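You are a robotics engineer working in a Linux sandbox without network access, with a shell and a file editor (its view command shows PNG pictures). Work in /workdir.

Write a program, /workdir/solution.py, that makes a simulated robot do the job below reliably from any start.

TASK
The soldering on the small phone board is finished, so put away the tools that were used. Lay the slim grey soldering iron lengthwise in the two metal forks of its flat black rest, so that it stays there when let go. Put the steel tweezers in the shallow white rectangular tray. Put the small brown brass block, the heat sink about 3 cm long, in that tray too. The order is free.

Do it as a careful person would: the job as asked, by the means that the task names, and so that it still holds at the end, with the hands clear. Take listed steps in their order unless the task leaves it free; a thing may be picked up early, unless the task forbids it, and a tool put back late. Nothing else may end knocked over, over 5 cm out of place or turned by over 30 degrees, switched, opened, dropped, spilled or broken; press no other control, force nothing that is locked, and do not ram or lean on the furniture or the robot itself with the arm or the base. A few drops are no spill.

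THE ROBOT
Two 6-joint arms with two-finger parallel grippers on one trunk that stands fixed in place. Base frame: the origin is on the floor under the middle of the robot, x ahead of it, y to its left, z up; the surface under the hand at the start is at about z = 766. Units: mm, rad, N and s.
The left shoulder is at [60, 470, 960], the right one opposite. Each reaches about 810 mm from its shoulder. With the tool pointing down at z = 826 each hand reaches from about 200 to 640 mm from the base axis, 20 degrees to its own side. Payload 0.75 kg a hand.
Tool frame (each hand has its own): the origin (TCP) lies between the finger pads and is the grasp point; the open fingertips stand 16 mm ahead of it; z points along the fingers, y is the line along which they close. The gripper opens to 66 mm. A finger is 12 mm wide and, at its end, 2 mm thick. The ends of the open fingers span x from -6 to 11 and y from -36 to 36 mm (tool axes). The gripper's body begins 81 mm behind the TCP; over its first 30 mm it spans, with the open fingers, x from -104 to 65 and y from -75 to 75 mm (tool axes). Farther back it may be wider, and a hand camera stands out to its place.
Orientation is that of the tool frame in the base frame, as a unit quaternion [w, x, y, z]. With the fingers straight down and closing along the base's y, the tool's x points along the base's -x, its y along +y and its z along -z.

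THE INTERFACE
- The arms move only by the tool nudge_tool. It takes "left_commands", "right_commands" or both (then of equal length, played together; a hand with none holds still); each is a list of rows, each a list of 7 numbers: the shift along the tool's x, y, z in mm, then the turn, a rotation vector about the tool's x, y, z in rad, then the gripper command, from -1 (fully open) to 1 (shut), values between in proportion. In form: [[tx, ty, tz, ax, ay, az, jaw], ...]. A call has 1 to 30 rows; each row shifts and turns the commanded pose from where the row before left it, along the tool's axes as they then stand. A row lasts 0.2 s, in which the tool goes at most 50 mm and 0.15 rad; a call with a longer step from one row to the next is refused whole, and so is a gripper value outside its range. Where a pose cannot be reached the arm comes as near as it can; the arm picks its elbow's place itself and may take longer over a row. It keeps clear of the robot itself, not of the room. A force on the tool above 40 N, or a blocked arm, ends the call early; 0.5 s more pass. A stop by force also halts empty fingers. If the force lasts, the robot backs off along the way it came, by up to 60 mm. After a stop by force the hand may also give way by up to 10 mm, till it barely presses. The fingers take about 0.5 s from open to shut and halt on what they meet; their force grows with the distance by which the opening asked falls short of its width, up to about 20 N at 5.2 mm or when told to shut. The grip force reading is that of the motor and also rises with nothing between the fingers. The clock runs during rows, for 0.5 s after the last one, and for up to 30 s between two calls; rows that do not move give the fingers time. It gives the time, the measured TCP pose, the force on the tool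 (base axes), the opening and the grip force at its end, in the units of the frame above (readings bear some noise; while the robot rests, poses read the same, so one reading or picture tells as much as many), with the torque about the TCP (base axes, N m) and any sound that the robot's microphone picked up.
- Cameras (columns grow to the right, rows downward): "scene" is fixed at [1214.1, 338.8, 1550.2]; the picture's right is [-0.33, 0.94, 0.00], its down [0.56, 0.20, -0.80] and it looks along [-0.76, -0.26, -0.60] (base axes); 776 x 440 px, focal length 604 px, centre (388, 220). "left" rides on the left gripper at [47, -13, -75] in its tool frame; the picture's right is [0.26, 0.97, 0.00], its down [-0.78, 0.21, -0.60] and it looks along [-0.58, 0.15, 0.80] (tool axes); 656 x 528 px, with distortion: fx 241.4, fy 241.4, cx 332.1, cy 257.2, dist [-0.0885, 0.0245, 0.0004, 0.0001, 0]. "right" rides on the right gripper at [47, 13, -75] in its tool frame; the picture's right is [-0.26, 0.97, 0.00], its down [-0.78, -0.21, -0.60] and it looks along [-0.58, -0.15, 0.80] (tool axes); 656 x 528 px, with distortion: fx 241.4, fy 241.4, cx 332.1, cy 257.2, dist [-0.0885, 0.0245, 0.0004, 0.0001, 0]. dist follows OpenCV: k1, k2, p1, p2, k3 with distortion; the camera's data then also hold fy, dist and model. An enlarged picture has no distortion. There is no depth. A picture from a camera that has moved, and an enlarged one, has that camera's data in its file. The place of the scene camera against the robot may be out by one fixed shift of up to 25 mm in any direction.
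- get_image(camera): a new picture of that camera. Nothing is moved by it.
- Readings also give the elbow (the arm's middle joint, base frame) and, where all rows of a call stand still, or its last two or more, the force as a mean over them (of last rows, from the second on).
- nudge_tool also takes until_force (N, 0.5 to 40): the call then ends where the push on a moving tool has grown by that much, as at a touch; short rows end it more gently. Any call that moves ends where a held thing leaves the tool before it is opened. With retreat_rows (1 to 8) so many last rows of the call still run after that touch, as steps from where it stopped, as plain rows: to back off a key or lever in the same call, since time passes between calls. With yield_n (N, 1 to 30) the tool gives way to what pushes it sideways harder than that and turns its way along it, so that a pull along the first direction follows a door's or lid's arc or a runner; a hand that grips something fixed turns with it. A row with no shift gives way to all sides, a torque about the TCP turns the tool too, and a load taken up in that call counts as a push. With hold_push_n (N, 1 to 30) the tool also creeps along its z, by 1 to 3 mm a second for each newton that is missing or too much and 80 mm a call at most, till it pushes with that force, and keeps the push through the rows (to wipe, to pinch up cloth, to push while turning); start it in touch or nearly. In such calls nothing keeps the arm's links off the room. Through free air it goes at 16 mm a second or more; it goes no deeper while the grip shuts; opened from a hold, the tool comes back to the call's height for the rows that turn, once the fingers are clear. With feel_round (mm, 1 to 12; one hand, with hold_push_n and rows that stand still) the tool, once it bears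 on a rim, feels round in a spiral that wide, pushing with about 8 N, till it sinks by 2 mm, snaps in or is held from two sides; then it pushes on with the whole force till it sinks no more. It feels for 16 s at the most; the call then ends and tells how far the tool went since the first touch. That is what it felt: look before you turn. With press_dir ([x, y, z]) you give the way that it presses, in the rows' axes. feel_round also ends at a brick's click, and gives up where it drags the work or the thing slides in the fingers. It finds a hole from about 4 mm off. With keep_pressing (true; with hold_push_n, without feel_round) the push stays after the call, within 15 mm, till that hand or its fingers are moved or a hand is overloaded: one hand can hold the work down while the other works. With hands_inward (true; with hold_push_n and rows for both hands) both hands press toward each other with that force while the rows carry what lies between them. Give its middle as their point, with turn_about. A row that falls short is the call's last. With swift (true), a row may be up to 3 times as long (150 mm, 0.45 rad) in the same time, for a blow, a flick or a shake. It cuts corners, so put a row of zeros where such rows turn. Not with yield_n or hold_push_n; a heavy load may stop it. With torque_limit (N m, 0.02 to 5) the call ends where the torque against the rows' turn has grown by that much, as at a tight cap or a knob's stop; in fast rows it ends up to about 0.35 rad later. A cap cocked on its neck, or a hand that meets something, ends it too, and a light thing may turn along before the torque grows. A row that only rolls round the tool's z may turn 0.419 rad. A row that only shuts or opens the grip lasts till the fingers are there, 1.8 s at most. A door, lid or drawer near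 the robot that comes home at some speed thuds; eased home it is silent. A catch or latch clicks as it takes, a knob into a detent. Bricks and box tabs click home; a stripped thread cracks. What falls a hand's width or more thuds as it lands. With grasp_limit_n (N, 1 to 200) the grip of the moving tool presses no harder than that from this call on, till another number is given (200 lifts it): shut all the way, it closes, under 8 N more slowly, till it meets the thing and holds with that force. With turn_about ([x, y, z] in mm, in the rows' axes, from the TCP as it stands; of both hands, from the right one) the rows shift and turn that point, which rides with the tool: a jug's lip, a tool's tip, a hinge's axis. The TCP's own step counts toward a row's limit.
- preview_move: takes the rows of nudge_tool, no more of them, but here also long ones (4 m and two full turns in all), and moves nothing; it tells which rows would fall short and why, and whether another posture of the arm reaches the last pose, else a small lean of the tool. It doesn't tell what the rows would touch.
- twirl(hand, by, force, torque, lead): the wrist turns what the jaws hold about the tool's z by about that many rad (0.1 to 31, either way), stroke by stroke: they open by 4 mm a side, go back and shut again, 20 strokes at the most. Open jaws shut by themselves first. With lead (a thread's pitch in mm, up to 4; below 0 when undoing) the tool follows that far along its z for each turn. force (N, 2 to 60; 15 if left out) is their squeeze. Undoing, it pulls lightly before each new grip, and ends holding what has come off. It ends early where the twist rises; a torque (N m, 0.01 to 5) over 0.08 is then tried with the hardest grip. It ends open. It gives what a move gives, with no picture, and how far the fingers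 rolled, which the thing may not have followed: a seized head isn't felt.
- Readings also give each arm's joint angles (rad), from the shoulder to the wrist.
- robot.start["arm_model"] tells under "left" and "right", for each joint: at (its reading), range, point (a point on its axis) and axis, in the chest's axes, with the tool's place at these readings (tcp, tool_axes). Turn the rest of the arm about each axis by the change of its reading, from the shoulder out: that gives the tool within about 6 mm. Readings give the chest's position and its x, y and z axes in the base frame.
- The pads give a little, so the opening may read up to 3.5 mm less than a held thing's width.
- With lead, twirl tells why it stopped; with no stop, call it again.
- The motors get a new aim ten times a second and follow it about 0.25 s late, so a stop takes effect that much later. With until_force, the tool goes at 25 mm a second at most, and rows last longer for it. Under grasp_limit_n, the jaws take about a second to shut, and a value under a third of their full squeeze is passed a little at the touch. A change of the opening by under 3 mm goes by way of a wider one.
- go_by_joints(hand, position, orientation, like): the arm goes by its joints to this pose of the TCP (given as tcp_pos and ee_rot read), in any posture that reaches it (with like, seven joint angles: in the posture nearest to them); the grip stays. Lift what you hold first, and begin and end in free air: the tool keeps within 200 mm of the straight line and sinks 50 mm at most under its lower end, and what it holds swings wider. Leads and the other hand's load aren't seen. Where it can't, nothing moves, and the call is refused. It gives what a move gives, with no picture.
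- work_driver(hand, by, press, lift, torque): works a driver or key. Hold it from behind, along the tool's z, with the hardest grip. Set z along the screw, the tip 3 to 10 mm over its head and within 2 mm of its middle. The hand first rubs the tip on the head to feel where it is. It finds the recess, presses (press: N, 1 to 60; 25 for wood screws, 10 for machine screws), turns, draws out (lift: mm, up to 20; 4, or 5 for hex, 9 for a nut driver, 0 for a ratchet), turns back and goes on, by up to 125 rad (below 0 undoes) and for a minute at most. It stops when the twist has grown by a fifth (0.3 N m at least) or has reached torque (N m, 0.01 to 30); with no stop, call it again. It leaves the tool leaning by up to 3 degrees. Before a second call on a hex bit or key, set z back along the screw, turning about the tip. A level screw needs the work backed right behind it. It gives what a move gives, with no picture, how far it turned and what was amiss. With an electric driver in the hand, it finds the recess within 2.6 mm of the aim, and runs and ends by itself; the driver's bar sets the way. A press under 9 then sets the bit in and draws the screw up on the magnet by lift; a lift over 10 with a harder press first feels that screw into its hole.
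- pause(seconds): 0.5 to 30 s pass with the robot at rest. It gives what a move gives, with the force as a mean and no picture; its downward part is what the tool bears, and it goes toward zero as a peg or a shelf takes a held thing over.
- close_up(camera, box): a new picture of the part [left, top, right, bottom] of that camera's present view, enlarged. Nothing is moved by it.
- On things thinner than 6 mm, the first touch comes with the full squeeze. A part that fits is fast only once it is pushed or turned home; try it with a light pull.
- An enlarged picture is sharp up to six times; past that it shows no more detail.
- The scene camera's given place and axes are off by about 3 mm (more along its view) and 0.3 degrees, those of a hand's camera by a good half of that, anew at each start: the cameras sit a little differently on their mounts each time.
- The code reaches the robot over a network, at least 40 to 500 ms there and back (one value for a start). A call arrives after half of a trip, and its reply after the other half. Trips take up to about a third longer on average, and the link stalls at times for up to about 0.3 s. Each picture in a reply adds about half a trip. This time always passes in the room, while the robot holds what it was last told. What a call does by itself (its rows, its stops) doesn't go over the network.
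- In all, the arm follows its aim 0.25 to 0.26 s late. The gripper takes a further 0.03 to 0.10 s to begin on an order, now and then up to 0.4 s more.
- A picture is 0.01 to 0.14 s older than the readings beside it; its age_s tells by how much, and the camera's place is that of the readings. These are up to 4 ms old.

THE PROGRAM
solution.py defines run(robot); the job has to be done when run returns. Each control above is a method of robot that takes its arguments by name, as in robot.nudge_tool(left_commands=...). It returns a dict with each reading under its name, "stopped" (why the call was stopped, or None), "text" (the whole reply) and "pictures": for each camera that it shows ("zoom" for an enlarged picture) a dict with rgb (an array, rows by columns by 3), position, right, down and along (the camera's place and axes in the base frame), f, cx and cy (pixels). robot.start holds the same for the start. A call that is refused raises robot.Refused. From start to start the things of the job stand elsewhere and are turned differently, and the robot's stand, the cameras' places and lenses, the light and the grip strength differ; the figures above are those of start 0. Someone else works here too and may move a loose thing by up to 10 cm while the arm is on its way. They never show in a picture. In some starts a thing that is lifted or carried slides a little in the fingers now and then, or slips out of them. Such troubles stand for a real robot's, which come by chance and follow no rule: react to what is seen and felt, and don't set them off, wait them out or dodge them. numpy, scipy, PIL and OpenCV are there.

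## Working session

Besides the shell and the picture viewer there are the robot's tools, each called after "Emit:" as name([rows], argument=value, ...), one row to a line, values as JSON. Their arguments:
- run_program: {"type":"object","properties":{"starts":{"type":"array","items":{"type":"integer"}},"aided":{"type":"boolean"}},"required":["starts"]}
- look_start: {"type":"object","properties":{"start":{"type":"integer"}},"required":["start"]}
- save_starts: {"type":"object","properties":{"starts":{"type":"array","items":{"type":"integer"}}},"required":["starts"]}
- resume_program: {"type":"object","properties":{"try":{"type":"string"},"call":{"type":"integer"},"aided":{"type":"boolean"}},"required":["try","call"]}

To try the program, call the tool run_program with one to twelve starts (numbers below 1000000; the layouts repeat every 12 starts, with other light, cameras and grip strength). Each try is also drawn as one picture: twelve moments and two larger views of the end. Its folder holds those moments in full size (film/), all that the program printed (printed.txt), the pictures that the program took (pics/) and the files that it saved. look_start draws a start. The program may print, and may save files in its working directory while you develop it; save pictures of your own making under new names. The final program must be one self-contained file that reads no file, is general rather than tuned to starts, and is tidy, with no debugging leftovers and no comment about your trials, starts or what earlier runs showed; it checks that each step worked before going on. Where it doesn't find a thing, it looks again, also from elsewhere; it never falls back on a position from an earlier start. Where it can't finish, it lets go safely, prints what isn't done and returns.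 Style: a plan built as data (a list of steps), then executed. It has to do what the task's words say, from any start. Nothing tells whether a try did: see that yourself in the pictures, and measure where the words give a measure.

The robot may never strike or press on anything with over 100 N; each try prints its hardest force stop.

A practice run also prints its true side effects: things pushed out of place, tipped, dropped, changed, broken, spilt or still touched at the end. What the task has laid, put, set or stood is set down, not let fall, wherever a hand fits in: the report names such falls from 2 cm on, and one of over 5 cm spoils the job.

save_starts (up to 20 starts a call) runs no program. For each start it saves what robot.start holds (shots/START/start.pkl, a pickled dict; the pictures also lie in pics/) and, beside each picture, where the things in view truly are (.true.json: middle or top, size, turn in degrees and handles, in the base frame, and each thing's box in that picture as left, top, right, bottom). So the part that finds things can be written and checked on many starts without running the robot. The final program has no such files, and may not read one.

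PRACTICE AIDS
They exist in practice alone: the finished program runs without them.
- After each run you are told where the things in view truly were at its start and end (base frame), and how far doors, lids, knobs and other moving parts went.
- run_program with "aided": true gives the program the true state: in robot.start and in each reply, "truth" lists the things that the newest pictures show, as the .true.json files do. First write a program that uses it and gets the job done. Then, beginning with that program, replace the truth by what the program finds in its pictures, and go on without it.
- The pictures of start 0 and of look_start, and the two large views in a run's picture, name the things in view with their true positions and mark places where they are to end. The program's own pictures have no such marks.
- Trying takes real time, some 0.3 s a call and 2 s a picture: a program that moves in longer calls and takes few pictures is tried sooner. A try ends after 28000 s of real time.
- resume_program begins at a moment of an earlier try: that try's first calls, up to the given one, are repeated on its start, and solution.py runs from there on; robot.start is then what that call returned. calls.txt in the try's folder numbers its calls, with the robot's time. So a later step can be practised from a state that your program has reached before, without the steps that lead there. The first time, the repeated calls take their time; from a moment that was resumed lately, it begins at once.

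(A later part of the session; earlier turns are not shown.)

```bash
cd /workdir && cat src/55_plan* src/60_work*
```

```text
# ---------------------------------------------------------------- where to grip, and where to set down

Grasp = namedtuple("Grasp", "arm hold tool")           # tool: the tool's pose in the thing's frame
OPEN_BY, RELEASE_BY = 13.0, 8.0                        # how much wider than the thing the fingers come and go


def finger_points(opening):
    points = np.array([(x, opening / 2 + y, z) for z in (16, 12, 7, 0, -10, -22) for y in (0, 3.3 - 0.13 * z)
                       for x in np.linspace(-4.1 + 0.18 * z, 13.3 - 0.3 * z, 5)])
    return np.vstack([points, points * (1, -1, 1)])


@lru_cache
def finger_sweep(opening):
    """Points of the space that the fingers pass through as they shut."""
    return np.vstack([finger_points(width) for width in np.arange(opening, 0, -2)])


def distance(points, kind, pose):
    """How near the points come to a thing; below 0 where they are inside one of its boxes."""
    points = pose.inverse()(points)
    return gaps(points, kind.boxes).min() if kind.boxes else norm(points[:, None] - kind.points[::9]).min() - 1.5


def crowding(room):
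    """The cost of leaving the fingers only so much room."""
    return 0.3 * max(0, 6 - room) ** 2 if room > -0.5 else np.inf


def posture(arm, tool, fence):
    """The cost of a tool pose: for the arm's strain, for leaning, and for a gripper's body that comes low,
    or near the fence, which is the y beyond which tall things stand."""
    body = tool(np.vstack(BODY))
    headroom, leeway = body[:, 2].min() - MAT, fence - body[:, 1].max()
    if headroom < 20 or leeway < 0:
        return np.inf
    lean = np.arccos(np.clip(-tool.R[2, 2], -1, 1))
    return (arm.strain(tool.moved(-arm.offset)) + (lean / 0.3) ** 2 + (max(0, 55 - headroom) / 15) ** 2
            + (max(0, 25 - leeway) / 12) ** 2)


def ways_to_grip(kind, pose):
    """Tool poses that put the pads on a thing, each with its cost and its hold."""
    leans = np.arange(-20, 26 if kind.rolls else 46, 5) * DEG
    skews = np.array([0, -7, 7, -14, 14]) * DEG
    for hold, side, lean, skew in product(kind.holds, (1, -1), leans, skews):
        across, point = side * pose.R @ hold.across, pose(hold.point)
        if abs(across[2]) < 0.6:
            yaw = bearing(across) - np.pi / 2 + (0 if kind.rolls else skew)
            axes = pointing(yaw, lean)
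            tool = Pose(point - axes @ PAD, axes)
            tool = tool.raised(point[2] - hold.depth - tool(TIP_CORNERS)[:, 2].min())
            if kind.rolls:
                tool = tool.swung(point, skew * pose.R[:, 0]).raised(6 * abs(skew))
            squeeze = max(0, (pose.R @ hold.flare)[:2] @ axes[:2, 2] - 0.2)
            yield hold.cost + abs(skew) * (6 if kind.rolls else 20) + 60 * squeeze, hold, tool


def seat_in_forks():
    """The iron's pose in the rest's frame: its barrel in the low fork, its steel shaft in the high one."""
    shaft = 56.0
    return level(*(FORK_SEATS[1] + (-shaft, 0, iron_radius(shaft))))


def berths_in_forks(pose, outline, others):
    """Poses in the rest's frame for the iron, each with its cost."""
    return [(0.0, seat_in_forks() @ Pose(0 * UP, turn(roll * DEG * EX))) for roll in range(-40, 41, 4)]


def lies_in_forks(kind, pose):
    """Whether the iron, at this pose in the rest's frame, lies on the seats of both forks."""
    if pose.R[0, 0] < 0.95 or abs(pose.R[2, 0]) > 2.2 * DEG:
        return False
    spots = (FORK_SEATS[:, 0] - pose.p[0]) / pose.R[0, 0]
    off = pose(np.outer(spots, EX)) - FORK_SEATS - np.outer(iron_radius(spots), UP)
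    return 48 < spots[1] < 75 and (abs(off) < (1, FORK_GAP + 1, 4)).all()


def berths_in_tray(pose, outline, others):
    """Poses in the tray's frame for a thing that now has this one, each with a cost for the lack of room round it."""
    flat = pose.levelled(25 * DEG).R
    outline = outline @ flat.T
    height = TRAY_FLOOR - outline[:, 2].min()
    outline = outline[outline[:, 2] + height < TRAY_RIM + 3, :2].astype(np.float32)
    outline = along(ring(cv2.convexHull(outline)[:, 0]), 3.0)[0]
    taken = footprints(others)
    berths = []
    for yaw in wrap(np.arange(0, 2 * np.pi, 3 / norm(outline).max())):
        points = outline @ turn(yaw * UP)[:2, :2].T
        low, high = -TRAY_INSIDE - points.min(0), TRAY_INSIDE - points.max(0)
        if (low < high).all():
            spots = lattice(np.linspace(low[0], high[0], 24), np.linspace(low[1], high[1], 15))
            room = np.minimum(np.minimum(spots - low, high - spots).min(1),
                              taken.query(spots[:, None] + points)[0].min(1) - 1.5)
            for half in np.split(np.arange(len(spots)), 2):
                k = half[room[half].argmax()]
                if room[k] > 0:
                    berths.append((30 / (1 + room[k]) + 0.4 * abs(yaw),
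                                   level(*spots[k], height, yaw) @ Pose(0 * UP, flat)))
    return berths


def lies_in_tray(kind, pose):
    """Whether a thing, at this pose in the tray's frame, is down below the rim on every side."""
    points = pose(kind.points)
    beyond = np.hstack([points[:, :2] - TRAY_INSIDE, -points[:, :2] - TRAY_INSIDE]).T
    return all(side.max() < 4 and points[side > side.max() - 3, 2].min() < TRAY_RIM - 1.5 for side in beyond)


# ---------------------------------------------------------------- looking

class Eyes:
    """Takes the pictures and keeps track of where the things are."""

    STATIONS = {"left": ((380, 140, 950, 0), (500, 130, 940, 15)), "right": ((360, -70, 950, 0), (440, -70, 940, 15))}

    def __init__(self, robot, arms):
        self.robot, self.arms = robot, arms
        self.scene = View(robot.start["pictures"]["scene"])
        self.bench, self.views, self.tops, self.first_top = None, [], [], None
        self.places, self.former = {}, {}               # the things' poses, and where held or missing ones last lay

    def close_up(self, camera, whole, box):
        return CloseUp(self.robot.close_up(camera=camera, box=[float(v) for v in box])["pictures"]["zoom"], whole)

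    def scene_part(self, corner, zoom):
        size = np.array(self.scene.rgb.shape[1::-1])
        corner = np.clip(corner, 0, size - size / zoom)
        view = self.close_up("scene", self.scene, [*corner, *(corner + size / zoom)])
        for arm in self.arms:
            for part in arm.parts():
                view.hide(part)
        return view

    def scene_tiles(self):
        size = np.array(self.scene.rgb.shape[1::-1])
        corners = self.scene.project(lattice((280, 720), (-230, 340), (MAT,))).clip(0, size)
        spans = zip(corners.min(0), corners.max(0), size / 3)
        return [self.scene_part(corner, 3) for corner in
                lattice(*(np.linspace(a, b - tile, int((b - a - 5) / (tile - 4)) + 1) for a, b, tile in spans))]

    def scene_around(self, points):
        size, at = np.array(self.scene.rgb.shape[1::-1]), self.scene.project(points)
        zoom = np.clip((size / (np.ptp(at, axis=0) + 24)).min(), 1, 5)
        return self.scene_part((at.min(0) + at.max(0) - size / zoom) / 2, zoom)

    def hand_views(self, arm, enlarged=False):
        """What a hand's camera shows, posed by the arm's readings, with the fingers left out."""
        tool = arm.tool
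        views = [View(self.robot.get_image(camera=arm.name)["pictures"][arm.name])]
        views[0].pose = tool @ arm.mount
        if enlarged:
            height, width = views[0].rgb.shape[:2]
            views.append(self.close_up(arm.name, views[0], [width / 4, 0, width * 3 / 4, height / 2]))
        return views

    @staticmethod
    def mask(arm, views):
        for view, part in product(views, finger_parts(arm.opening, True)):
            view.hide((view.pose @ arm.mount.inverse())(part))

    def locate(self, arm, view):
        """Locate a hand's view on the map, and let the arm learn from it."""
        covariance = self.bench.locate(view, 7)
        if covariance is None:
            covariance = self.bench.locate(view, 25)
        LOG("  locate", arm.name, arm.read.p, None if covariance is None else ((view.pose @ arm.mount.inverse() - arm.tool) * [1, 1, 1, 57, 57, 57], np.sqrt(np.diag(covariance))[:3]), quiet=1)  #DEV
        if covariance is not None:
            arm.fixes.append(Fix(arm.read, view.pose, covariance))
        view.pose = arm.tool @ arm.mount

    def survey(self, shift=(0, 0, 0)):
        """Picture the whole bench: with the scene camera while the arms are out of its way, then from both hands."""
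        for arm in self.arms:
            arm.park()
        tiles, shots = self.scene_tiles(), []
        for arm in self.arms:
            for *place, lean in self.STATIONS[arm.name]:
                arm.move(Pose(np.add(place, shift), pointing(0, lean * DEG)))
                shots.append((arm, arm.read, self.hand_views(arm, enlarged=True)))
            arm.park()
        if self.bench is None:
            self.calibrate(shots)
        for arm, _, views in shots:
            self.mask(arm, views)
        self.views = tiles + [view for *_, views in shots for view in views]
        if self.bench is None:
            self.draw_map(tiles, [views[0] for *_, views in shots])
        for arm, read, (view, _) in shots:
            covariance = self.bench.locate(view, 7)
            LOG("  survey", arm.name, read.p, None if covariance is None else ((view.pose @ arm.mount.inverse() - read) * [1, 1, 1, 57, 57, 57], np.sqrt(np.diag(covariance))[:3]), quiet=1)  #DEV
            if covariance is not None:
                arm.fixes.append(Fix(read, view.pose, covariance))
                arm.offset = arm.error(read)
        self.tops = [TopView(tiles)] + [TopView(views) for *_, views in shots]
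        self.first_top = self.first_top or self.tops[0]
        for kind in list(self.places):
            with suppress(Setback):
                self.confirm(kind, self.views, doubt=2.0)
        SAVE("survey", (self.views, len(tiles)))  #DEV

    def calibrate(self, shots):
        for arm, _, (view, _) in shots:
            view.pose = arm.mount
        for arm in self.arms:
            arm.calibrate([view for owner, _, views in shots if owner is arm for view in views])
        for arm, read, (view, _) in shots:
            view.pose = read @ arm.mount

    def draw_map(self, tiles, views):
        """Make the bench map. Its scale comes roughly from the hands' heights, then from things of known size."""
        def rescale(factor):
            scaled = bench.rescale(factor)
            for view in views:
                view.pose = scaled(view.pose)

        bench, heights = Bench(tiles), {view: view.pose.p[2] - MAT for view in views}
        located = [view for view in views if bench.locate(view, 35) is not None]
        if len(located) < 2:
            raise Setback("the hands' pictures do not match the scene camera's")
        bench.settle(located)
        located += [view for view in views if view not in located and bench.locate(view, 50) is not None]
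        LOG("scale", len(located), np.array([heights[view] / (view.pose.p[2] - MAT) for view in located]) * 100)  #DEV
        rescale(np.mean([heights[view] / (view.pose.p[2] - MAT) for view in located]))
        tops, sizes = [TopView([view]) for view in located], []
        for kind in (TRAY, REST):
            if pose := detect(kind, tops, self.views):
                sizes.append(best(fit(kind.shape, pose, self.views, (9, 9, 6, 0.1, 0.1, 0.1), reach, stretch=0.015)
                                  for reach in (1.0, 2.5)).scale)
        LOG("scale", sizes)  #DEV
        rescale(1 / np.mean(sizes or 1))
        self.bench = bench

    def screens(self, kind):
        return [(other, pose) for other, pose in self.places.items() if other.boxes and other is not kind]

    def find(self, kind):
        """Find a thing in the last survey, or else in new ones from other places."""
        for shift, slack in ((None, 0.05), ((25, 25, -25), 0.09), ((-35, -70, 0), 0.14)):
            if shift:
                self.survey(shift)
            pose = detect(kind, self.tops, self.views, self.screens(kind), self.former.get(kind),
                          self.tops[0].changes(self.first_top), slack)
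            if pose:
                self.places[kind] = pose
                SHOW("find " + kind.name, [v for v in self.views if v.sees(pose.p[None])[0]][::2], kind.shape, pose)  #DEV
                return
        raise Setback(f"no {kind.name} to be seen anywhere")

    def clutter(self, kind):
        """Points near a thing where the survey shows neither it nor bare ground; none if the ground is motley."""
        pose, side = self.places[kind], np.arange(-40.0, 41)
        grid = (pose.p * (1, 1, 0) + lattice(side, side, (MAT + 1,))).reshape(len(side), -1, 3)
        bare = np.zeros(grid.shape[:2])
        for view in self.views:
            rgb, seen = view.sample(view.rgb, grid)
            if seen.mean() > 0.5:
                tones = tone(rgb / view.white)
                bare += seen * (Paint(np.median(tones[seen], 0), (1.2, 0.45, 0.25)).likeness(tones) - 0.35)
        apart = (abs(pose.inverse()(grid)) > abs(kind.points).max(0) + 3).any(-1)
        return grid[(bare < 0) & apart & ((bare < 0).mean() < 0.35)]

    def look(self, arm, *kinds):
        """A view from the hand, and one from the scene camera of the hand's load and of these things."""
        views = self.hand_views(arm)
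        self.mask(arm, views)
        self.locate(arm, views[0])
        points = [self.places[kind](kind.points) for kind in kinds]
        if arm.load:
            points.append((arm.tool @ arm.grip)(arm.load.points))
        return views + [self.scene_around(np.vstack(points))]

    def forget(self, kind):
        if kind in self.places:
            self.former[kind] = self.places.pop(kind)

    def confirm(self, kind, views, doubt=1.0):
        """See that a thing is still about where it was, and not just in line with that; measure its place anew."""
        def fitted(pose, reach):
            return fit(kind.shape, pose, views, freedom, reach, screens=self.screens(kind))

        place = self.places[kind]
        freedom = np.array([2, 2, 1, 1e-3 if kind.rolls else 0.01, 0.01, 2 / kind.radius]) * doubt
        found = best(fitted(place, reach * doubt) for reach in (1.2, 2.5))
        shifts = [length * axis for length in (-24, -18, -12, -6, 6, 12, 18, 24) for axis in (EX, EY)]
        found = best([found] + [fitted(found.pose @ level(*shift), 2.5) for shift in shifts], 5 + found.evidence / 12)
        LOG("confirm", kind.name, round(found.support, 2), (found.pose - self.places[kind]) * [1, 1, 1, 57, 57, 57], found.pose.p)  #DEV
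        SHOW("confirm %s %.2f" % (kind.name, found.support), views, kind.shape, found.pose)  #DEV
        if found.support < kind.sure - 0.14 or norm(found.pose.p - place.p) > 6 * doubt:
            self.forget(kind)
            raise Setback(f"no {kind.name} in the place last seen")
        self.places[kind] = found.pose
        return found.pose

    def gauge(self, kind, views, expected):
        """Measure how high each end of a thing lies, from two cameras. Poses that pass the test expected win ties."""
        freedom = (3, 3, 2, 1e-3 if kind.rolls else 0.02, 2.4 / kind.radius, 3 / kind.radius)

        def likeliest(guesses):
            fits = [fit(kind.shape, guess, views, freedom, 1.2, screens=self.screens(kind)) for guess in guesses]
            return max(fits, key=lambda found: found.evidence + 6 * expected(found.pose)).pose

        pose = likeliest(self.places[kind] @ level(x, 0, 0) for x in (0, -3, 3, -6, 6))
        self.places[kind] = likeliest(drawn(kind, pose, self.scene.pose.p, lengths)
                                      for lengths in lattice(*[(0, -3.5, 3.5, -7, 7)] * 2))

    def inspect(self, arm, views):
        """See that the hand still has its load, and measure how it sits in the fingers, where it may have slid."""
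        tool, kind = arm.tool, arm.load
        freedom = np.array([5, 0.7, 4, 0.01, 0.15, 3 / kind.radius])
        slides = [(x, 0, 0) for x in (0, -4, 4, -8, 8, -13, 13)] + [(0, 4, 0), (0, 0, -0.15), (0, 0, 0.15)]
        guesses = [(arm.grip, 0.25)] + [(arm.grip.moved(np.array([x, 0, z, 0, pitch, 0])), 1) for x, z, pitch in slides]
        fits = [fit(kind.gripped, tool @ grip, views, freedom * share, 2.5, tool.R, self.screens(kind))
                for grip, share in guesses]
        found = max(fits, key=lambda found: found.evidence + 4 * (found is fits[0])
                    - 0.3 * norm(found.pose.p - tool(arm.grip.p)))
        LOG("inspect", kind.name, round(found.support, 2), [round(f.evidence) for f in fits], (tool.inverse() @ found.pose - arm.grip) * [1, 1, 1, 57, 57, 57], found.pose.p, "opening", arm.opening)  #DEV
        SHOW("inspect %s %.2f" % (kind.name, found.support), views, kind.gripped, found.pose)  #DEV
        if found.support < 0.3:
            raise Setback("it is not to be seen in the fingers")
        arm.grip = tool.inverse() @ found.pose


# ---------------------------------------------------------------- the steps of a job

# A job: the thing, its home, the berths that it may take there, the test that it lies well,
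# and how high above the mat it is carried.
Job = namedtuple("Job", "thing home berths lies_well height")


class Worker:
    """The steps that a job is made of. Each raises a Setback when it sees that it did not work."""

    def __init__(self, robot):
        self.robot, self.arms = robot, [Arm(robot, "left"), Arm(robot, "right")]
        self.eyes = Eyes(robot, self.arms)
        self.places = self.eyes.places
        self.grasp = self.berth = None
        self.tried, self.fence = Counter(), np.inf

    def holds(self, job):
        return any(arm.load is job.thing for arm in self.arms)

    def knows(self, job):
        return job.thing in self.places and job.home in self.places

    def done(self, job):
        return self.knows(job) and job.lies_well(job.thing, self.places[job.home].inverse() @ self.places[job.thing])

    def berths(self, job, pose, outline):
        home = self.places[job.home].inverse()
        others = [(home @ place)(kind.points) for kind, place in self.places.items()
                  if kind.holds and kind is not job.thing]
        return job.berths(home @ pose, outline, np.vstack(others + [np.zeros((0, 3))]))

    def best_berth(self, job, berths, grasp):
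        """The berth that suits this grasp best, with its cost."""
        home, fingers = self.places[job.home], grasp.tool(finger_points(grasp.hold.width + RELEASE_BY))
        least, chosen = np.inf, None
        for cost, berth in berths:
            cost += posture(grasp.arm, home @ berth @ grasp.tool, self.fence)
            if cost < least:
                cost += crowding(distance((home @ berth)(fingers) + 4 * UP, job.home, home))
            if cost < least:
                least, chosen = cost, berth
        return least, chosen

    def look_round(self, job):
        self.eyes.survey()

    def find(self, job):
        for kind in (job.home, job.thing):
            if kind not in self.places:
                self.eyes.find(kind)
        if job.home is TRAY and self.fence == np.inf:
            self.fence = self.places[TRAY].p[1] + 120       # the hot-air wand rises just beyond the tray

    def choose_grasp(self, job):
        """Take the hand and the grip that are easiest both where the thing lies and where it is to go."""
        pose, options = self.places[job.thing], []
        others = [(kind, place) for kind, place in self.places.items()
                  if kind is not job.thing and distance(pose(job.thing.points), kind, place) < 50]
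        clutter = footprints(self.eyes.clutter(job.thing))
        for cost, hold, tool in ways_to_grip(job.thing, pose):
            sweep, fingers = (tool(part(hold.width + OPEN_BY)) + 2 * UP for part in (finger_sweep, finger_points))
            cost += crowding(min((distance(sweep, *other) for other in others), default=99))
            cost += 0.4 * crowding(clutter.query(fingers[fingers[:, 2] < MAT + 14, :2])[0].min(initial=99))
            options += [(cost + posture(arm, tool, self.fence) + self.tried[job.thing, arm, hold.point, hold.width],
                         Grasp(arm, hold, pose.inverse() @ tool)) for arm in self.arms]
        berths = sorted(self.berths(job, pose, job.thing.landing), key=lambda berth: berth[0])[:48]
        least, self.grasp = np.inf, None
        for cost, grasp in sorted(options, key=lambda option: option[0]):
            if berths and cost + berths[0][0] < least:
                cost += self.best_berth(job, berths, grasp)[0]
                if cost < least:
                    least, self.grasp = cost, grasp
        if self.grasp is None:
            raise Setback(f"no hand can bring it to the {job.home.name}")
        arm, hold, _ = self.grasp
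        self.tried[job.thing, arm, hold.point, hold.width] += 1
        LOG("grasp", self.grasp.arm.name, self.grasp.hold, least, POSE(self.grasp.arm, pose @ self.grasp.tool))  #DEV

    def approach(self, job):
        """Bring the open fingers down round the thing, by stages, looking again at each."""
        arm, hold, tool = self.grasp
        for other in set(self.arms) - {arm}:
            other.park()
        arm.travel((self.places[job.thing] @ tool).raised(70))
        arm.open(hold.width + OPEN_BY)
        for height, pace, within in ((40, 15, 3.0), (17, 8, 1.2), (4, 5, 1.0)):
            arm.move((self.places[job.thing] @ tool).raised(height), pace, within, strokes=4)
            self.eyes.confirm(job.thing, self.eyes.look(arm, job.thing))
        goal = self.places[job.thing] @ tool
        arm.move(goal, 3, 0.8, strokes=8)
        if norm(arm.tool.p - goal.p) > 5:
            raise Setback("the fingers do not go down round it")

    def take(self, job):
        """Shut the fingers, lift the thing a little and see how it is held."""
        arm, hold, _ = self.grasp
        LOG("at grasp", arm.tool - self.places[job.thing] @ self.grasp.tool)  #DEV
        grip, arm.release = arm.tool.inverse() @ self.places[job.thing], hold.width + RELEASE_BY
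        arm.open(0, rows=8)
        LOG("closed", arm.opening)  #DEV
        if not EMPTY < arm.opening < hold.width + 5:
            arm.open(arm.release, rows=4)
            raise Setback("the fingers missed it")
        point, across = grip(hold.point), grip.R @ hold.across
        squared = grip.swung(point, np.cross(across, EY) * np.sign(across[1]))
        arm.load, arm.grip = job.thing, Pose(squared.p - point * EY, squared.R)
        self.eyes.forget(job.thing)
        arm.move(arm.tool.raised(14), 4, 4.0)
        self.eyes.inspect(arm, self.eyes.look(arm))

    def hover(self, job, goal):
        """Lift the thing to its carrying height, and bring it over the goal."""
        arm = self.grasp.arm
        for pose in (arm.tool @ arm.grip, goal):
            arm.move(pose.raised(max(0, MAT + job.height - pose.p[2])) @ arm.grip.inverse(), 16, 4.0)

    def carry(self, job):
        """Choose the berth for the thing as it is held, and bring it over that."""
        arm, hold, _ = self.grasp
        fingers = arm.grip.inverse()(finger_points(hold.width + RELEASE_BY))
        berths = self.berths(job, arm.tool @ arm.grip, np.vstack([job.thing.landing, fingers]))
        cost, self.berth = self.best_berth(job, berths, Grasp(arm, hold, arm.grip.inverse()))
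        if cost == np.inf:
            raise Setback("there is no room for it, held as it is")
        LOG("berth", cost, self.berth.p, bearing(self.berth.R[:, 0]) / DEG, POSE(arm, self.places[job.home] @ self.berth @ arm.grip.inverse()))  #DEV
        self.hover(job, self.places[job.home] @ self.berth)

    def set_down(self, job):
        """Lower the thing into its berth by stages, looking before each at its home and at how it is held."""
        arm = self.grasp.arm
        for height, pace, strokes in ((20 if job.thing.rolls else 14, 6, 4), (4, 4, 3), (0, 3, 3)):
            views = self.eyes.look(arm, job.home)
            self.eyes.inspect(arm, views)
            goal = self.eyes.confirm(job.home, views) @ self.berth
            arm.move(goal.raised(height) @ arm.grip.inverse(), pace, 1.1, strokes)
        LOG("at berth", arm.tool @ arm.grip - goal)  #DEV
        if norm((arm.tool @ arm.grip).p - goal.p) > 5:
            raise Setback(f"it does not go down into the {job.home.name}")

    def let_go(self, job):
        arm = self.grasp.arm
        place = arm.tool @ arm.grip
        arm.open(arm.release, rows=8)
        LOG("opened", arm.opening, arm.release)  #DEV
        if arm.opening < arm.release - 3:
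            arm.open(0, rows=4)
            raise Setback("the fingers have no room to open")
        self.places[job.thing], arm.load = place, None
        arm.move(arm.tool.raised(40), 7, 5.0)

    def put_back(self, job):
        """Set the thing down where it was taken from."""
        arm, place = self.grasp.arm, self.eyes.former[job.thing]
        with suppress(Setback):
            self.hover(job, place)
        with suppress(Setback):
            for height, pace in ((5, 6), (0, 3)):
                if arm.load:
                    arm.move(place.raised(height) @ arm.grip.inverse(), pace, 1.5, strokes=3)
        if arm.load:
            self.let_go(job)

    def check(self, job):
        """See that the thing has stayed in its home."""
        self.judge(job, self.eyes.look(self.grasp.arm, job.home, job.thing))

    def review(self, job):
        """See, with the hands clear, that the thing is still in its home."""
        for arm in self.arms:
            arm.park()
        self.judge(job, [self.eyes.scene_around(self.places[job.home](job.home.points * 1.2))])

    def judge(self, job, views):
        home = self.eyes.confirm(job.home, views)
        self.eyes.confirm(job.thing, views, doubt=2.0)
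        if len(views) > 1:
            self.eyes.gauge(job.thing, views, lambda pose: job.lies_well(job.thing, home.inverse() @ pose))
        LOG("check", self.done(job), self.places[job.home].inverse() @ self.places[job.thing])  #DEV
        if not self.done(job):
            raise Setback(f"it does not lie well in the {job.home.name}")


# ---------------------------------------------------------------- the plan

JOBS = [Job(IRON, REST, berths_in_forks, lies_in_forks, 70),
        Job(TWEEZERS, TRAY, berths_in_tray, lies_in_tray, 30),
        Job(BLOCK, TRAY, berths_in_tray, lies_in_tray, 38)]
PUT_AWAY = [Worker.choose_grasp, Worker.approach, Worker.take,
            Worker.carry, Worker.set_down, Worker.let_go, Worker.check]
PATIENCE = 5                                            # setbacks after which a job is given up


def steps(jobs, actions):
    return [(action, job) for job in jobs for action in actions]


def make_plan(worker, jobs, setback):
    """The steps to take next, as a list of (action, job); none when the work is over."""
    if setback or not all(map(worker.knows, jobs)):
        held = filter(worker.holds, JOBS)
        return steps(held, [Worker.put_back]) + steps(jobs[:1], [Worker.look_round]) + steps(jobs, [Worker.find])
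    pending = [job for job in jobs if not worker.done(job)]
    return pending and steps(pending, PUT_AWAY) + steps(jobs, [Worker.review])


def execute(worker, plan, setbacks):
    """Take the plan's steps. Gives the setback that ended it early, if any."""
    for action, job in plan:
        try:
            LOG("STEP", action.__name__, job.thing.name)  #DEV
            action(worker, job)
        except (Setback, worker.robot.Refused) as setback:
            print(f"Setback with the {job.thing.name}, at {action.__name__}: {setback}")
            LOG("SETBACK", str(setback))  #DEV
            setbacks[job] += 1
            return setback
    return None


def run(robot):
    worker, setbacks, setback = Worker(robot), Counter(), None
    for _ in range(2 * PATIENCE * len(JOBS)):
        plan = make_plan(worker, [job for job in JOBS if setbacks[job] < PATIENCE], setback)
        if not plan:
            break
        setback = execute(worker, plan, setbacks)
    execute(worker, steps(filter(worker.holds, JOBS), [Worker.put_back]), setbacks)
    for arm in worker.arms:
        with suppress(Setback):
            if arm.load:
                arm.open(arm.release, rows=8)
            arm.park()
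    for job in JOBS:
        print("Done:" if worker.done(job) else "NOT done:", f"the {job.thing.name} into the {job.home.name}")
```

```bash
cd /workdir && cat src/10_head* src/20_view*
```

```text
"""Put away the soldering tools: the iron into its rest, the tweezers and the heat sink into the tray.

The arms' readings are too rough for this, so all is measured in a bench frame: close-ups of the
scene camera give a map of the bench, each hand picture is located against that map, and wire
models of the things are fitted to the pictures' edges. Units are mm and rad.
"""
from collections import Counter, namedtuple
from contextlib import suppress
from functools import cached_property, lru_cache, partial
from itertools import chain, product

import cv2
import numpy as np
from scipy import sparse
from scipy.spatial import KDTree

MAT = 769.5                          # height of the work mat in the bench frame
AREA = (230, 790, -330, 400)         # the part of the bench that the arms can serve: x0, x1, y0, y1
EX, EY, UP = np.eye(3)
DEG = np.pi / 180


class Setback(Exception):
    """A step did not work; the job that it belongs to may be begun again."""


# ---------------------------------------------------------------- geometry

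def norm(v):
    return np.linalg.norm(v, axis=-1)


def unit(v):
    v = np.asarray(v, float)
    return v / np.maximum(norm(v), 1e-9)[..., None]


def turn(vector):
    """The rotation matrix of a rotation vector."""
    return cv2.Rodrigues(np.array(vector, float))[0]


def turn_vector(matrix):
    return cv2.Rodrigues(np.array(matrix, float))[0].ravel()


def wrap(angle):
    return (angle + np.pi) % (2 * np.pi) - np.pi


def bearing(v):
    return np.arctan2(v[1], v[0])


def lattice(*values):
    return np.array(list(product(*values)), float)


def footprints(points):
    """A search tree of where these points are, as seen from above."""
    return KDTree(np.vstack([points[:, :2], (9999, 9999)]))


class Pose(namedtuple("Pose", "p R")):
    """A frame: its origin p, and its axes as the columns of R."""

    def __call__(self, points):
        return np.asarray(points, float) @ self.R.T + self.p

    def __matmul__(self, other):
        return Pose(self(other.p), self.R @ other.R)

    def __sub__(self, other):
        """The shift and the turn that take the other frame to this one."""
        return np.r_[self.p - other.p, turn_vector(self.R @ other.R.T)]

    def inverse(self):
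        return Pose(-self.R.T @ self.p, self.R.T)

    def moved(self, step):
        return Pose(self.p + step[:3], turn(step[3:6]) @ self.R)

    def swung(self, point, vector):
        rotation = turn(vector)
        return Pose(point + rotation @ (self.p - point), rotation @ self.R)

    def raised(self, height):
        return Pose(self.p + height * UP, self.R)

    def levelled(self, most=np.pi):
        """The frame with its steepest axis turned upright, by so much at most."""
        axis = self.R[:, abs(self.R[2]).argmax()]
        return self.swung(self.p, unit(np.cross(axis, UP) * axis[2]) * min(np.arccos(min(abs(axis[2]), 1)), most))


def level(x, y, z, yaw=0.0):
    return Pose(np.array([x, y, z], float), turn(yaw * UP))


def bench_grid(step, z):
    x, y = np.meshgrid(np.arange(AREA[0], AREA[1], step), np.arange(AREA[2], AREA[3], step), indexing="ij")
    return np.stack([x, y, np.full(x.shape, z)], -1)


# ---------------------------------------------------------------- pictures

class View:
    """A picture with its camera's model and pose."""

    def __init__(self, picture):
        self.develop(picture)
        u, _, v = np.linalg.svd(np.array([picture["right"], picture["down"], picture["along"]], float).T)
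        self.pose = Pose(np.array(picture["position"], float), u @ v)
        pixels = cv2.blur(self.rgb, (3, 3))[::3, ::3].reshape(-1, 3) + 1.0
        low, high = pixels.min(1), pixels.max(1)
        greys = np.vstack([pixels[(low > 30) & (low > 0.72 * high) & (high < 235)], np.ones(3)])
        self.white = np.percentile(low, 98) * np.median(greys / greys.mean(1, keepdims=True), 0)

    def develop(self, picture):
        self.rgb = np.ascontiguousarray(picture["rgb"], np.uint8)
        self.focal = np.array([picture["f"], picture.get("fy", picture["f"])], float)
        self.centre = np.array([picture["cx"], picture["cy"]], float) - 0.5
        self.dist = np.array(picture.get("dist", np.zeros(5)), float)
        self.clear = np.zeros(self.rgb.shape[:2], np.uint8)
        self.clear[3:-3, 3:-3] = 1

    def project(self, points):
        d = (points - self.pose.p) @ self.pose.R
        depth = np.maximum(d[..., 2], 1e-3)
        x, y = np.clip(d[..., 0] / depth, -9, 9), np.clip(d[..., 1] / depth, -9, 9)
        if self.dist.any():
            k1, k2, p1, p2, k3 = self.dist
            r = np.minimum(x * x + y * y, 9)
            x, y = x * k + 2 * p1 * x * y + p2 * (r + 2 * x * x), y * k + p1 * (r + 2 * y * y) + 2 * p2 * x * y
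        return np.stack([x, y], -1) * self.focal + self.centre

    def sample(self, image, points):
        """The image's values at a rows-by-columns array of points, and which of them can be seen."""
        at = self.project(points).astype(np.float32)
        return (cv2.remap(image, at, None, cv2.INTER_LINEAR, borderMode=cv2.BORDER_REPLICATE),
                cv2.remap(self.clear, at, None, cv2.INTER_NEAREST) > 0)

    def sees(self, points):
        return self.sample(self.clear, points[None])[1][0]

    def hide(self, points):
        """Leave out the part of the picture that these points enclose."""
        cv2.fillConvexPoly(self.clear, cv2.convexHull(self.project(points).round().astype(np.int32)), 0)

    def pixel(self, points):
        """About how large a pixel is at these points."""
        return norm(points - self.pose.p) / self.focal[0]

    @cached_property
    def slopes(self):
        tones = cv2.GaussianBlur(np.log(self.rgb.astype(np.float32) + 25), (0, 0), 0.6)
        return [cv2.Sobel(tones, -1, *order, scale=1 / 8) for order in ((1, 0), (0, 1))]

    def probe(self, points, directions, reach):
        """Look across each edge: how strong the edges within reach are, how far off, and which way that is."""
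        across = np.cross(directions, unit(points - self.pose.p))
        usable = norm(across) > 0.3
        across = unit(across)
        reach = np.maximum(reach, 0.8 * self.pixel(points))
        offsets = np.linspace(-3, 3, 25)
        line = points[:, None] + across[:, None] * (reach[:, None] * offsets)[..., None]
        (dx, seen), (dy, _) = (self.sample(slope, line) for slope in self.slopes)
        tx, ty = unit(self.project(points + 0.5 * directions) - self.project(points)).T[:, :, None, None]
        strength = np.maximum(norm(dx * ty - dy * tx) - 1.5 * norm(dx * tx + dy * ty), 0)
        crest = strength / (cv2.dilate(strength, np.ones((1, 9))) + 1e-6)
        answer = strength ** 2 / (strength ** 2 + 0.03 ** 2) * crest ** 6 * np.exp(-offsets ** 2 / 2) * seen
        offset = (answer ** 2 @ offsets) / ((answer ** 2).sum(1) + 1e-9) * reach
        return answer.max(1), offset, across, usable & seen[:, len(offsets) // 2]


class CloseUp(View):
    """An enlarged part of a view, whose pose and white it shares."""

    pose = property(lambda self: self.whole.pose)

    def __init__(self, picture, whole):
        self.develop(picture)
        self.whole, self.white = whole, whole.white


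def overhead(views, step, z):
    """The views of one camera as a white-balanced picture of the plane at height z, and its valid part."""
    grid = bench_grid(step, z)
    picture, valid = np.zeros(grid.shape, np.float32), np.zeros(grid.shape[:2], bool)
    for view in views:
        blur = 0.4 * step * view.focal[0] / norm(view.pose.p - grid.mean((0, 1)))
        part, seen = view.sample(cv2.GaussianBlur(view.rgb, (0, 0), blur), grid)
        picture[seen] = part[seen] / view.white
        valid |= seen
    return picture, valid


def grey(picture):
    return np.log(picture.astype(np.float32) @ np.float32([0.2, 0.45, 0.35]) + 0.1)


Sighting = namedtuple("Sighting", "view marks rays spreads")


class Bench:
    """A map of landmarks: patches of the scene camera's view, whose heights the hand cameras settle."""

    STEP, HALF = 0.5, 14

    def __init__(self, tiles):
        picture, valid = overhead(tiles, self.STEP, MAT)
        self.blurred = [cv2.GaussianBlur(grey(picture), (0, 0), blur) for blur in (0.7, 1.4, 2.4)]
        inner = cv2.erode(valid.astype(np.uint8), np.ones((41, 41)), borderValue=0)
        corner = cv2.cornerMinEigenVal(self.blurred[1], 17) * inner
        self.cells = np.argwhere((corner == cv2.dilate(corner, np.ones((15, 15)))) & (corner > 8e-6))
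        self.marks = bench_grid(self.STEP, MAT)[tuple(self.cells.T)]
        red, green, blue = cv2.split(cv2.GaussianBlur(picture, (0, 0), 2))
        teal = cv2.blur(np.float32((green > 1.1 * red) & (blue > 0.95 * red)), (29, 29))[tuple(self.cells.T)]
        self.relief = np.where(teal > 0.9, 0.2, 60.0)       # the variance of a landmark's height above the mat
        self.unsure = self.relief + 0.5
        self.scene = tiles[0].whole
        self.middle = self.marks.mean(0)

    def match(self, view, reach):
        """Find the landmarks within reach of where the view's pose puts them."""
        span = int(reach / self.STEP)
        side = np.arange(-self.HALF - span, self.HALF + span + 1) * self.STEP
        window = np.stack(np.broadcast_arrays(side[:, None], side, 0), -1)
        image = cv2.GaussianBlur(grey(view.rgb / view.white), (0, 0), 0.6)
        steep = unit(view.pose.p - self.marks)[:, 2]
        found = []
        for k in np.flatnonzero(view.sees(self.marks) & (steep > 0.42)):
            pixel = view.pixel(self.marks[k])
            i, j = self.cells[k] - self.HALF
            patch = self.blurred[np.searchsorted([0.6, 1.2], pixel)][i:, j:][:2 * self.HALF + 1, :2 * self.HALF + 1]
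            fit = cv2.matchTemplate(view.sample(image, self.marks[k] + window)[0], patch, cv2.TM_CCOEFF_NORMED)
            a, b = np.unravel_index(fit.argmax(), fit.shape)
            if fit[a, b] < 0.78 or min(a, b) == 0 or max(a, b) == 2 * span:
                continue
            c = fit[a - 1:a + 2, b - 1:b + 2].astype(float)
            skew = (c[2, 0] + c[0, 2] - c[0, 0] - c[2, 2]) / 4
            bend = np.array([[2 * c[1, 1] - c[0, 1] - c[2, 1], skew], [skew, 2 * c[1, 1] - c[1, 0] - c[1, 2]]])
            if np.linalg.det(bend) <= 1e-7:
                continue
            slack = np.linalg.inv(bend)
            peak = np.clip(slack @ [c[2, 1] - c[0, 1], c[1, 2] - c[1, 0]] / 2, -1, 1)
            spot = self.marks[k] + np.r_[peak + (a - span, b - span), 0] * self.STEP
            spread = 0.01 * (1.03 - c[1, 1]) * slack + (0.25 * pixel / steep[k]) ** 2 * np.eye(2)
            found.append((k, unit(view.pose.inverse()(spot)), spread))
        return Sighting(view, *map(np.array, zip(*found))) if len(found) >= 12 else None

    def locate(self, view, doubt):
        """Correct the view's pose, which may be out by doubt. Gives the pose's covariance, or None."""
        guess = view.pose
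        for reach in (doubt, 7, 4) if doubt > 7 else (7, 4):
            seen = self.match(view, reach)
            if seen and reach > 7:
                core = cv2.solvePnPRansac(
                    self.marks[seen.marks], seen.rays[:, :2] / seen.rays[:, 2:], np.eye(3), None,
                    iterationsCount=5000, reprojectionError=0.014, confidence=0.9999, flags=cv2.SOLVEPNP_AP3P)[3]
                if core is not None and len(core) >= 10:
                    self.adjust([Sighting(view, *(part[core[:, 0]] for part in seen[1:]))], (50, 20, 10, 6))
            if seen:
                covariance, agreeing = self.adjust([seen], (8, 6, 4, 3, 3, 2, 2, 2, 2))
            change = view.pose - guess
            if not seen or norm(change[:3]) > 10 + 1.5 * doubt or norm(change[3:]) > 0.05 + 0.005 * doubt:
                view.pose = guess
                return None
        if agreeing < max(14, 0.6 * len(seen.marks), 0.08 * view.sees(self.marks).sum()):
            view.pose = guess
            return None
        return covariance

    def settle(self, views):
        """Refine the map and the poses of these located views together."""
        for reach in (12, 5):
            sightings = [seen for seen in (self.match(view, reach) for view in views) if seen]
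            self.adjust(sightings, (8, 6, 4, 3, 2, 2, 2, 2), remap=True)

    def adjust(self, sightings, tolerances, remap=False):
        """Robust bundle adjustment of the views' poses, the landmarks' heights and the scene camera's tilt."""
        count = len(self.marks)
        size = count + 2 + 6 * len(sightings)
        for tolerance in tolerances:
            sight = self.marks - self.scene.pose.p
            slide = sight / sight[:, 2:]
            swing = np.stack([np.cross(axis, self.marks - self.middle) for axis in (EX, EY)], -1)
            swing = (swing - slide[:, :, None] * swing[:, 2:])[:, :2]
            blocks, errors = [], []
            for i, (view, k, rays, spread) in enumerate(sightings):
                ray = rays @ view.pose.R.T
                ray /= ray[:, 2:]
                arm = ray * (self.marks[k, 2:] - view.pose.p[2])
                motion = np.stack([np.broadcast_to(a, arm.shape) for a in np.eye(3)]
                                  + [np.cross(a, arm) for a in np.eye(3)], -1)
                slope = np.concatenate([(ray - slide[k])[:, :2, None], -swing[k],
                                        (motion - ray[:, :, None] * motion[:, 2:])[:, :2]], -1)
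                if not remap:
                    spread = spread + self.unsure[k, None, None] * slope[:, :, :1] * slope[:, None, :, 0]
                weights = np.linalg.inv(np.linalg.cholesky(spread))
                error = (weights @ (self.marks[k] - view.pose.p - arm)[:, :2, None])[..., 0]
                trust = 1 / np.sqrt(1 + (norm(error) / tolerance) ** 2)
                columns = np.c_[k, np.tile(count + np.r_[0:2, 2 + 6 * i:8 + 6 * i], (len(k), 1))].repeat(2, 0)
                values = (weights @ slope * trust[:, None, None]).ravel()
                blocks.append(sparse.csr_matrix((values, columns.ravel(), np.arange(2 * len(k) + 1) * 9),
                                                (2 * len(k), size)))
                errors.append((error * trust[:, None]).ravel())
            system = sparse.vstack(blocks).tocsc()[:, 0 if remap else -6:]
            normal, pull = (system.T @ system).toarray(), system.T @ np.concatenate(errors)
            if remap:
                height = self.marks[:, 2] - MAT
                flatness = 3 / (self.relief + height ** 2)
                normal[np.diag_indices(count + 2)] += np.r_[flatness, 1e5, 1e5]
                pull[:count] -= flatness * height
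            step = np.linalg.solve(normal + 1e-6 * np.eye(len(pull)), pull)
            for seen, change in zip(sightings, step[-6 * len(sightings):].reshape(-1, 6)):
                seen.view.pose = seen.view.pose.moved(change)
            if remap:
                self.unsure = 4 / np.diag(normal)[:count]
                tilt = np.r_[step[count:count + 2], 0]
                self.scene.pose = self.scene.pose.swung(self.middle, tilt)
                sight = sight @ turn(tilt).T
                drop = self.marks[:, 2] + step[:count] - self.scene.pose.p[2]
                self.marks = self.scene.pose.p + sight * (drop / sight[:, 2])[:, None]
        return 9 * np.linalg.inv(normal[-6:, -6:]), int((norm(error) < 3).sum())

    def rescale(self, factor):
        """Scale the map about its middle. Gives the function that does the same to a pose."""
        def scaled(pose):
            return Pose(self.middle + (pose.p - self.middle) * factor, pose.R)

        self.marks = self.middle + (self.marks - self.middle) * factor
        self.scene.pose = scaled(self.scene.pose)
        return scaled
```

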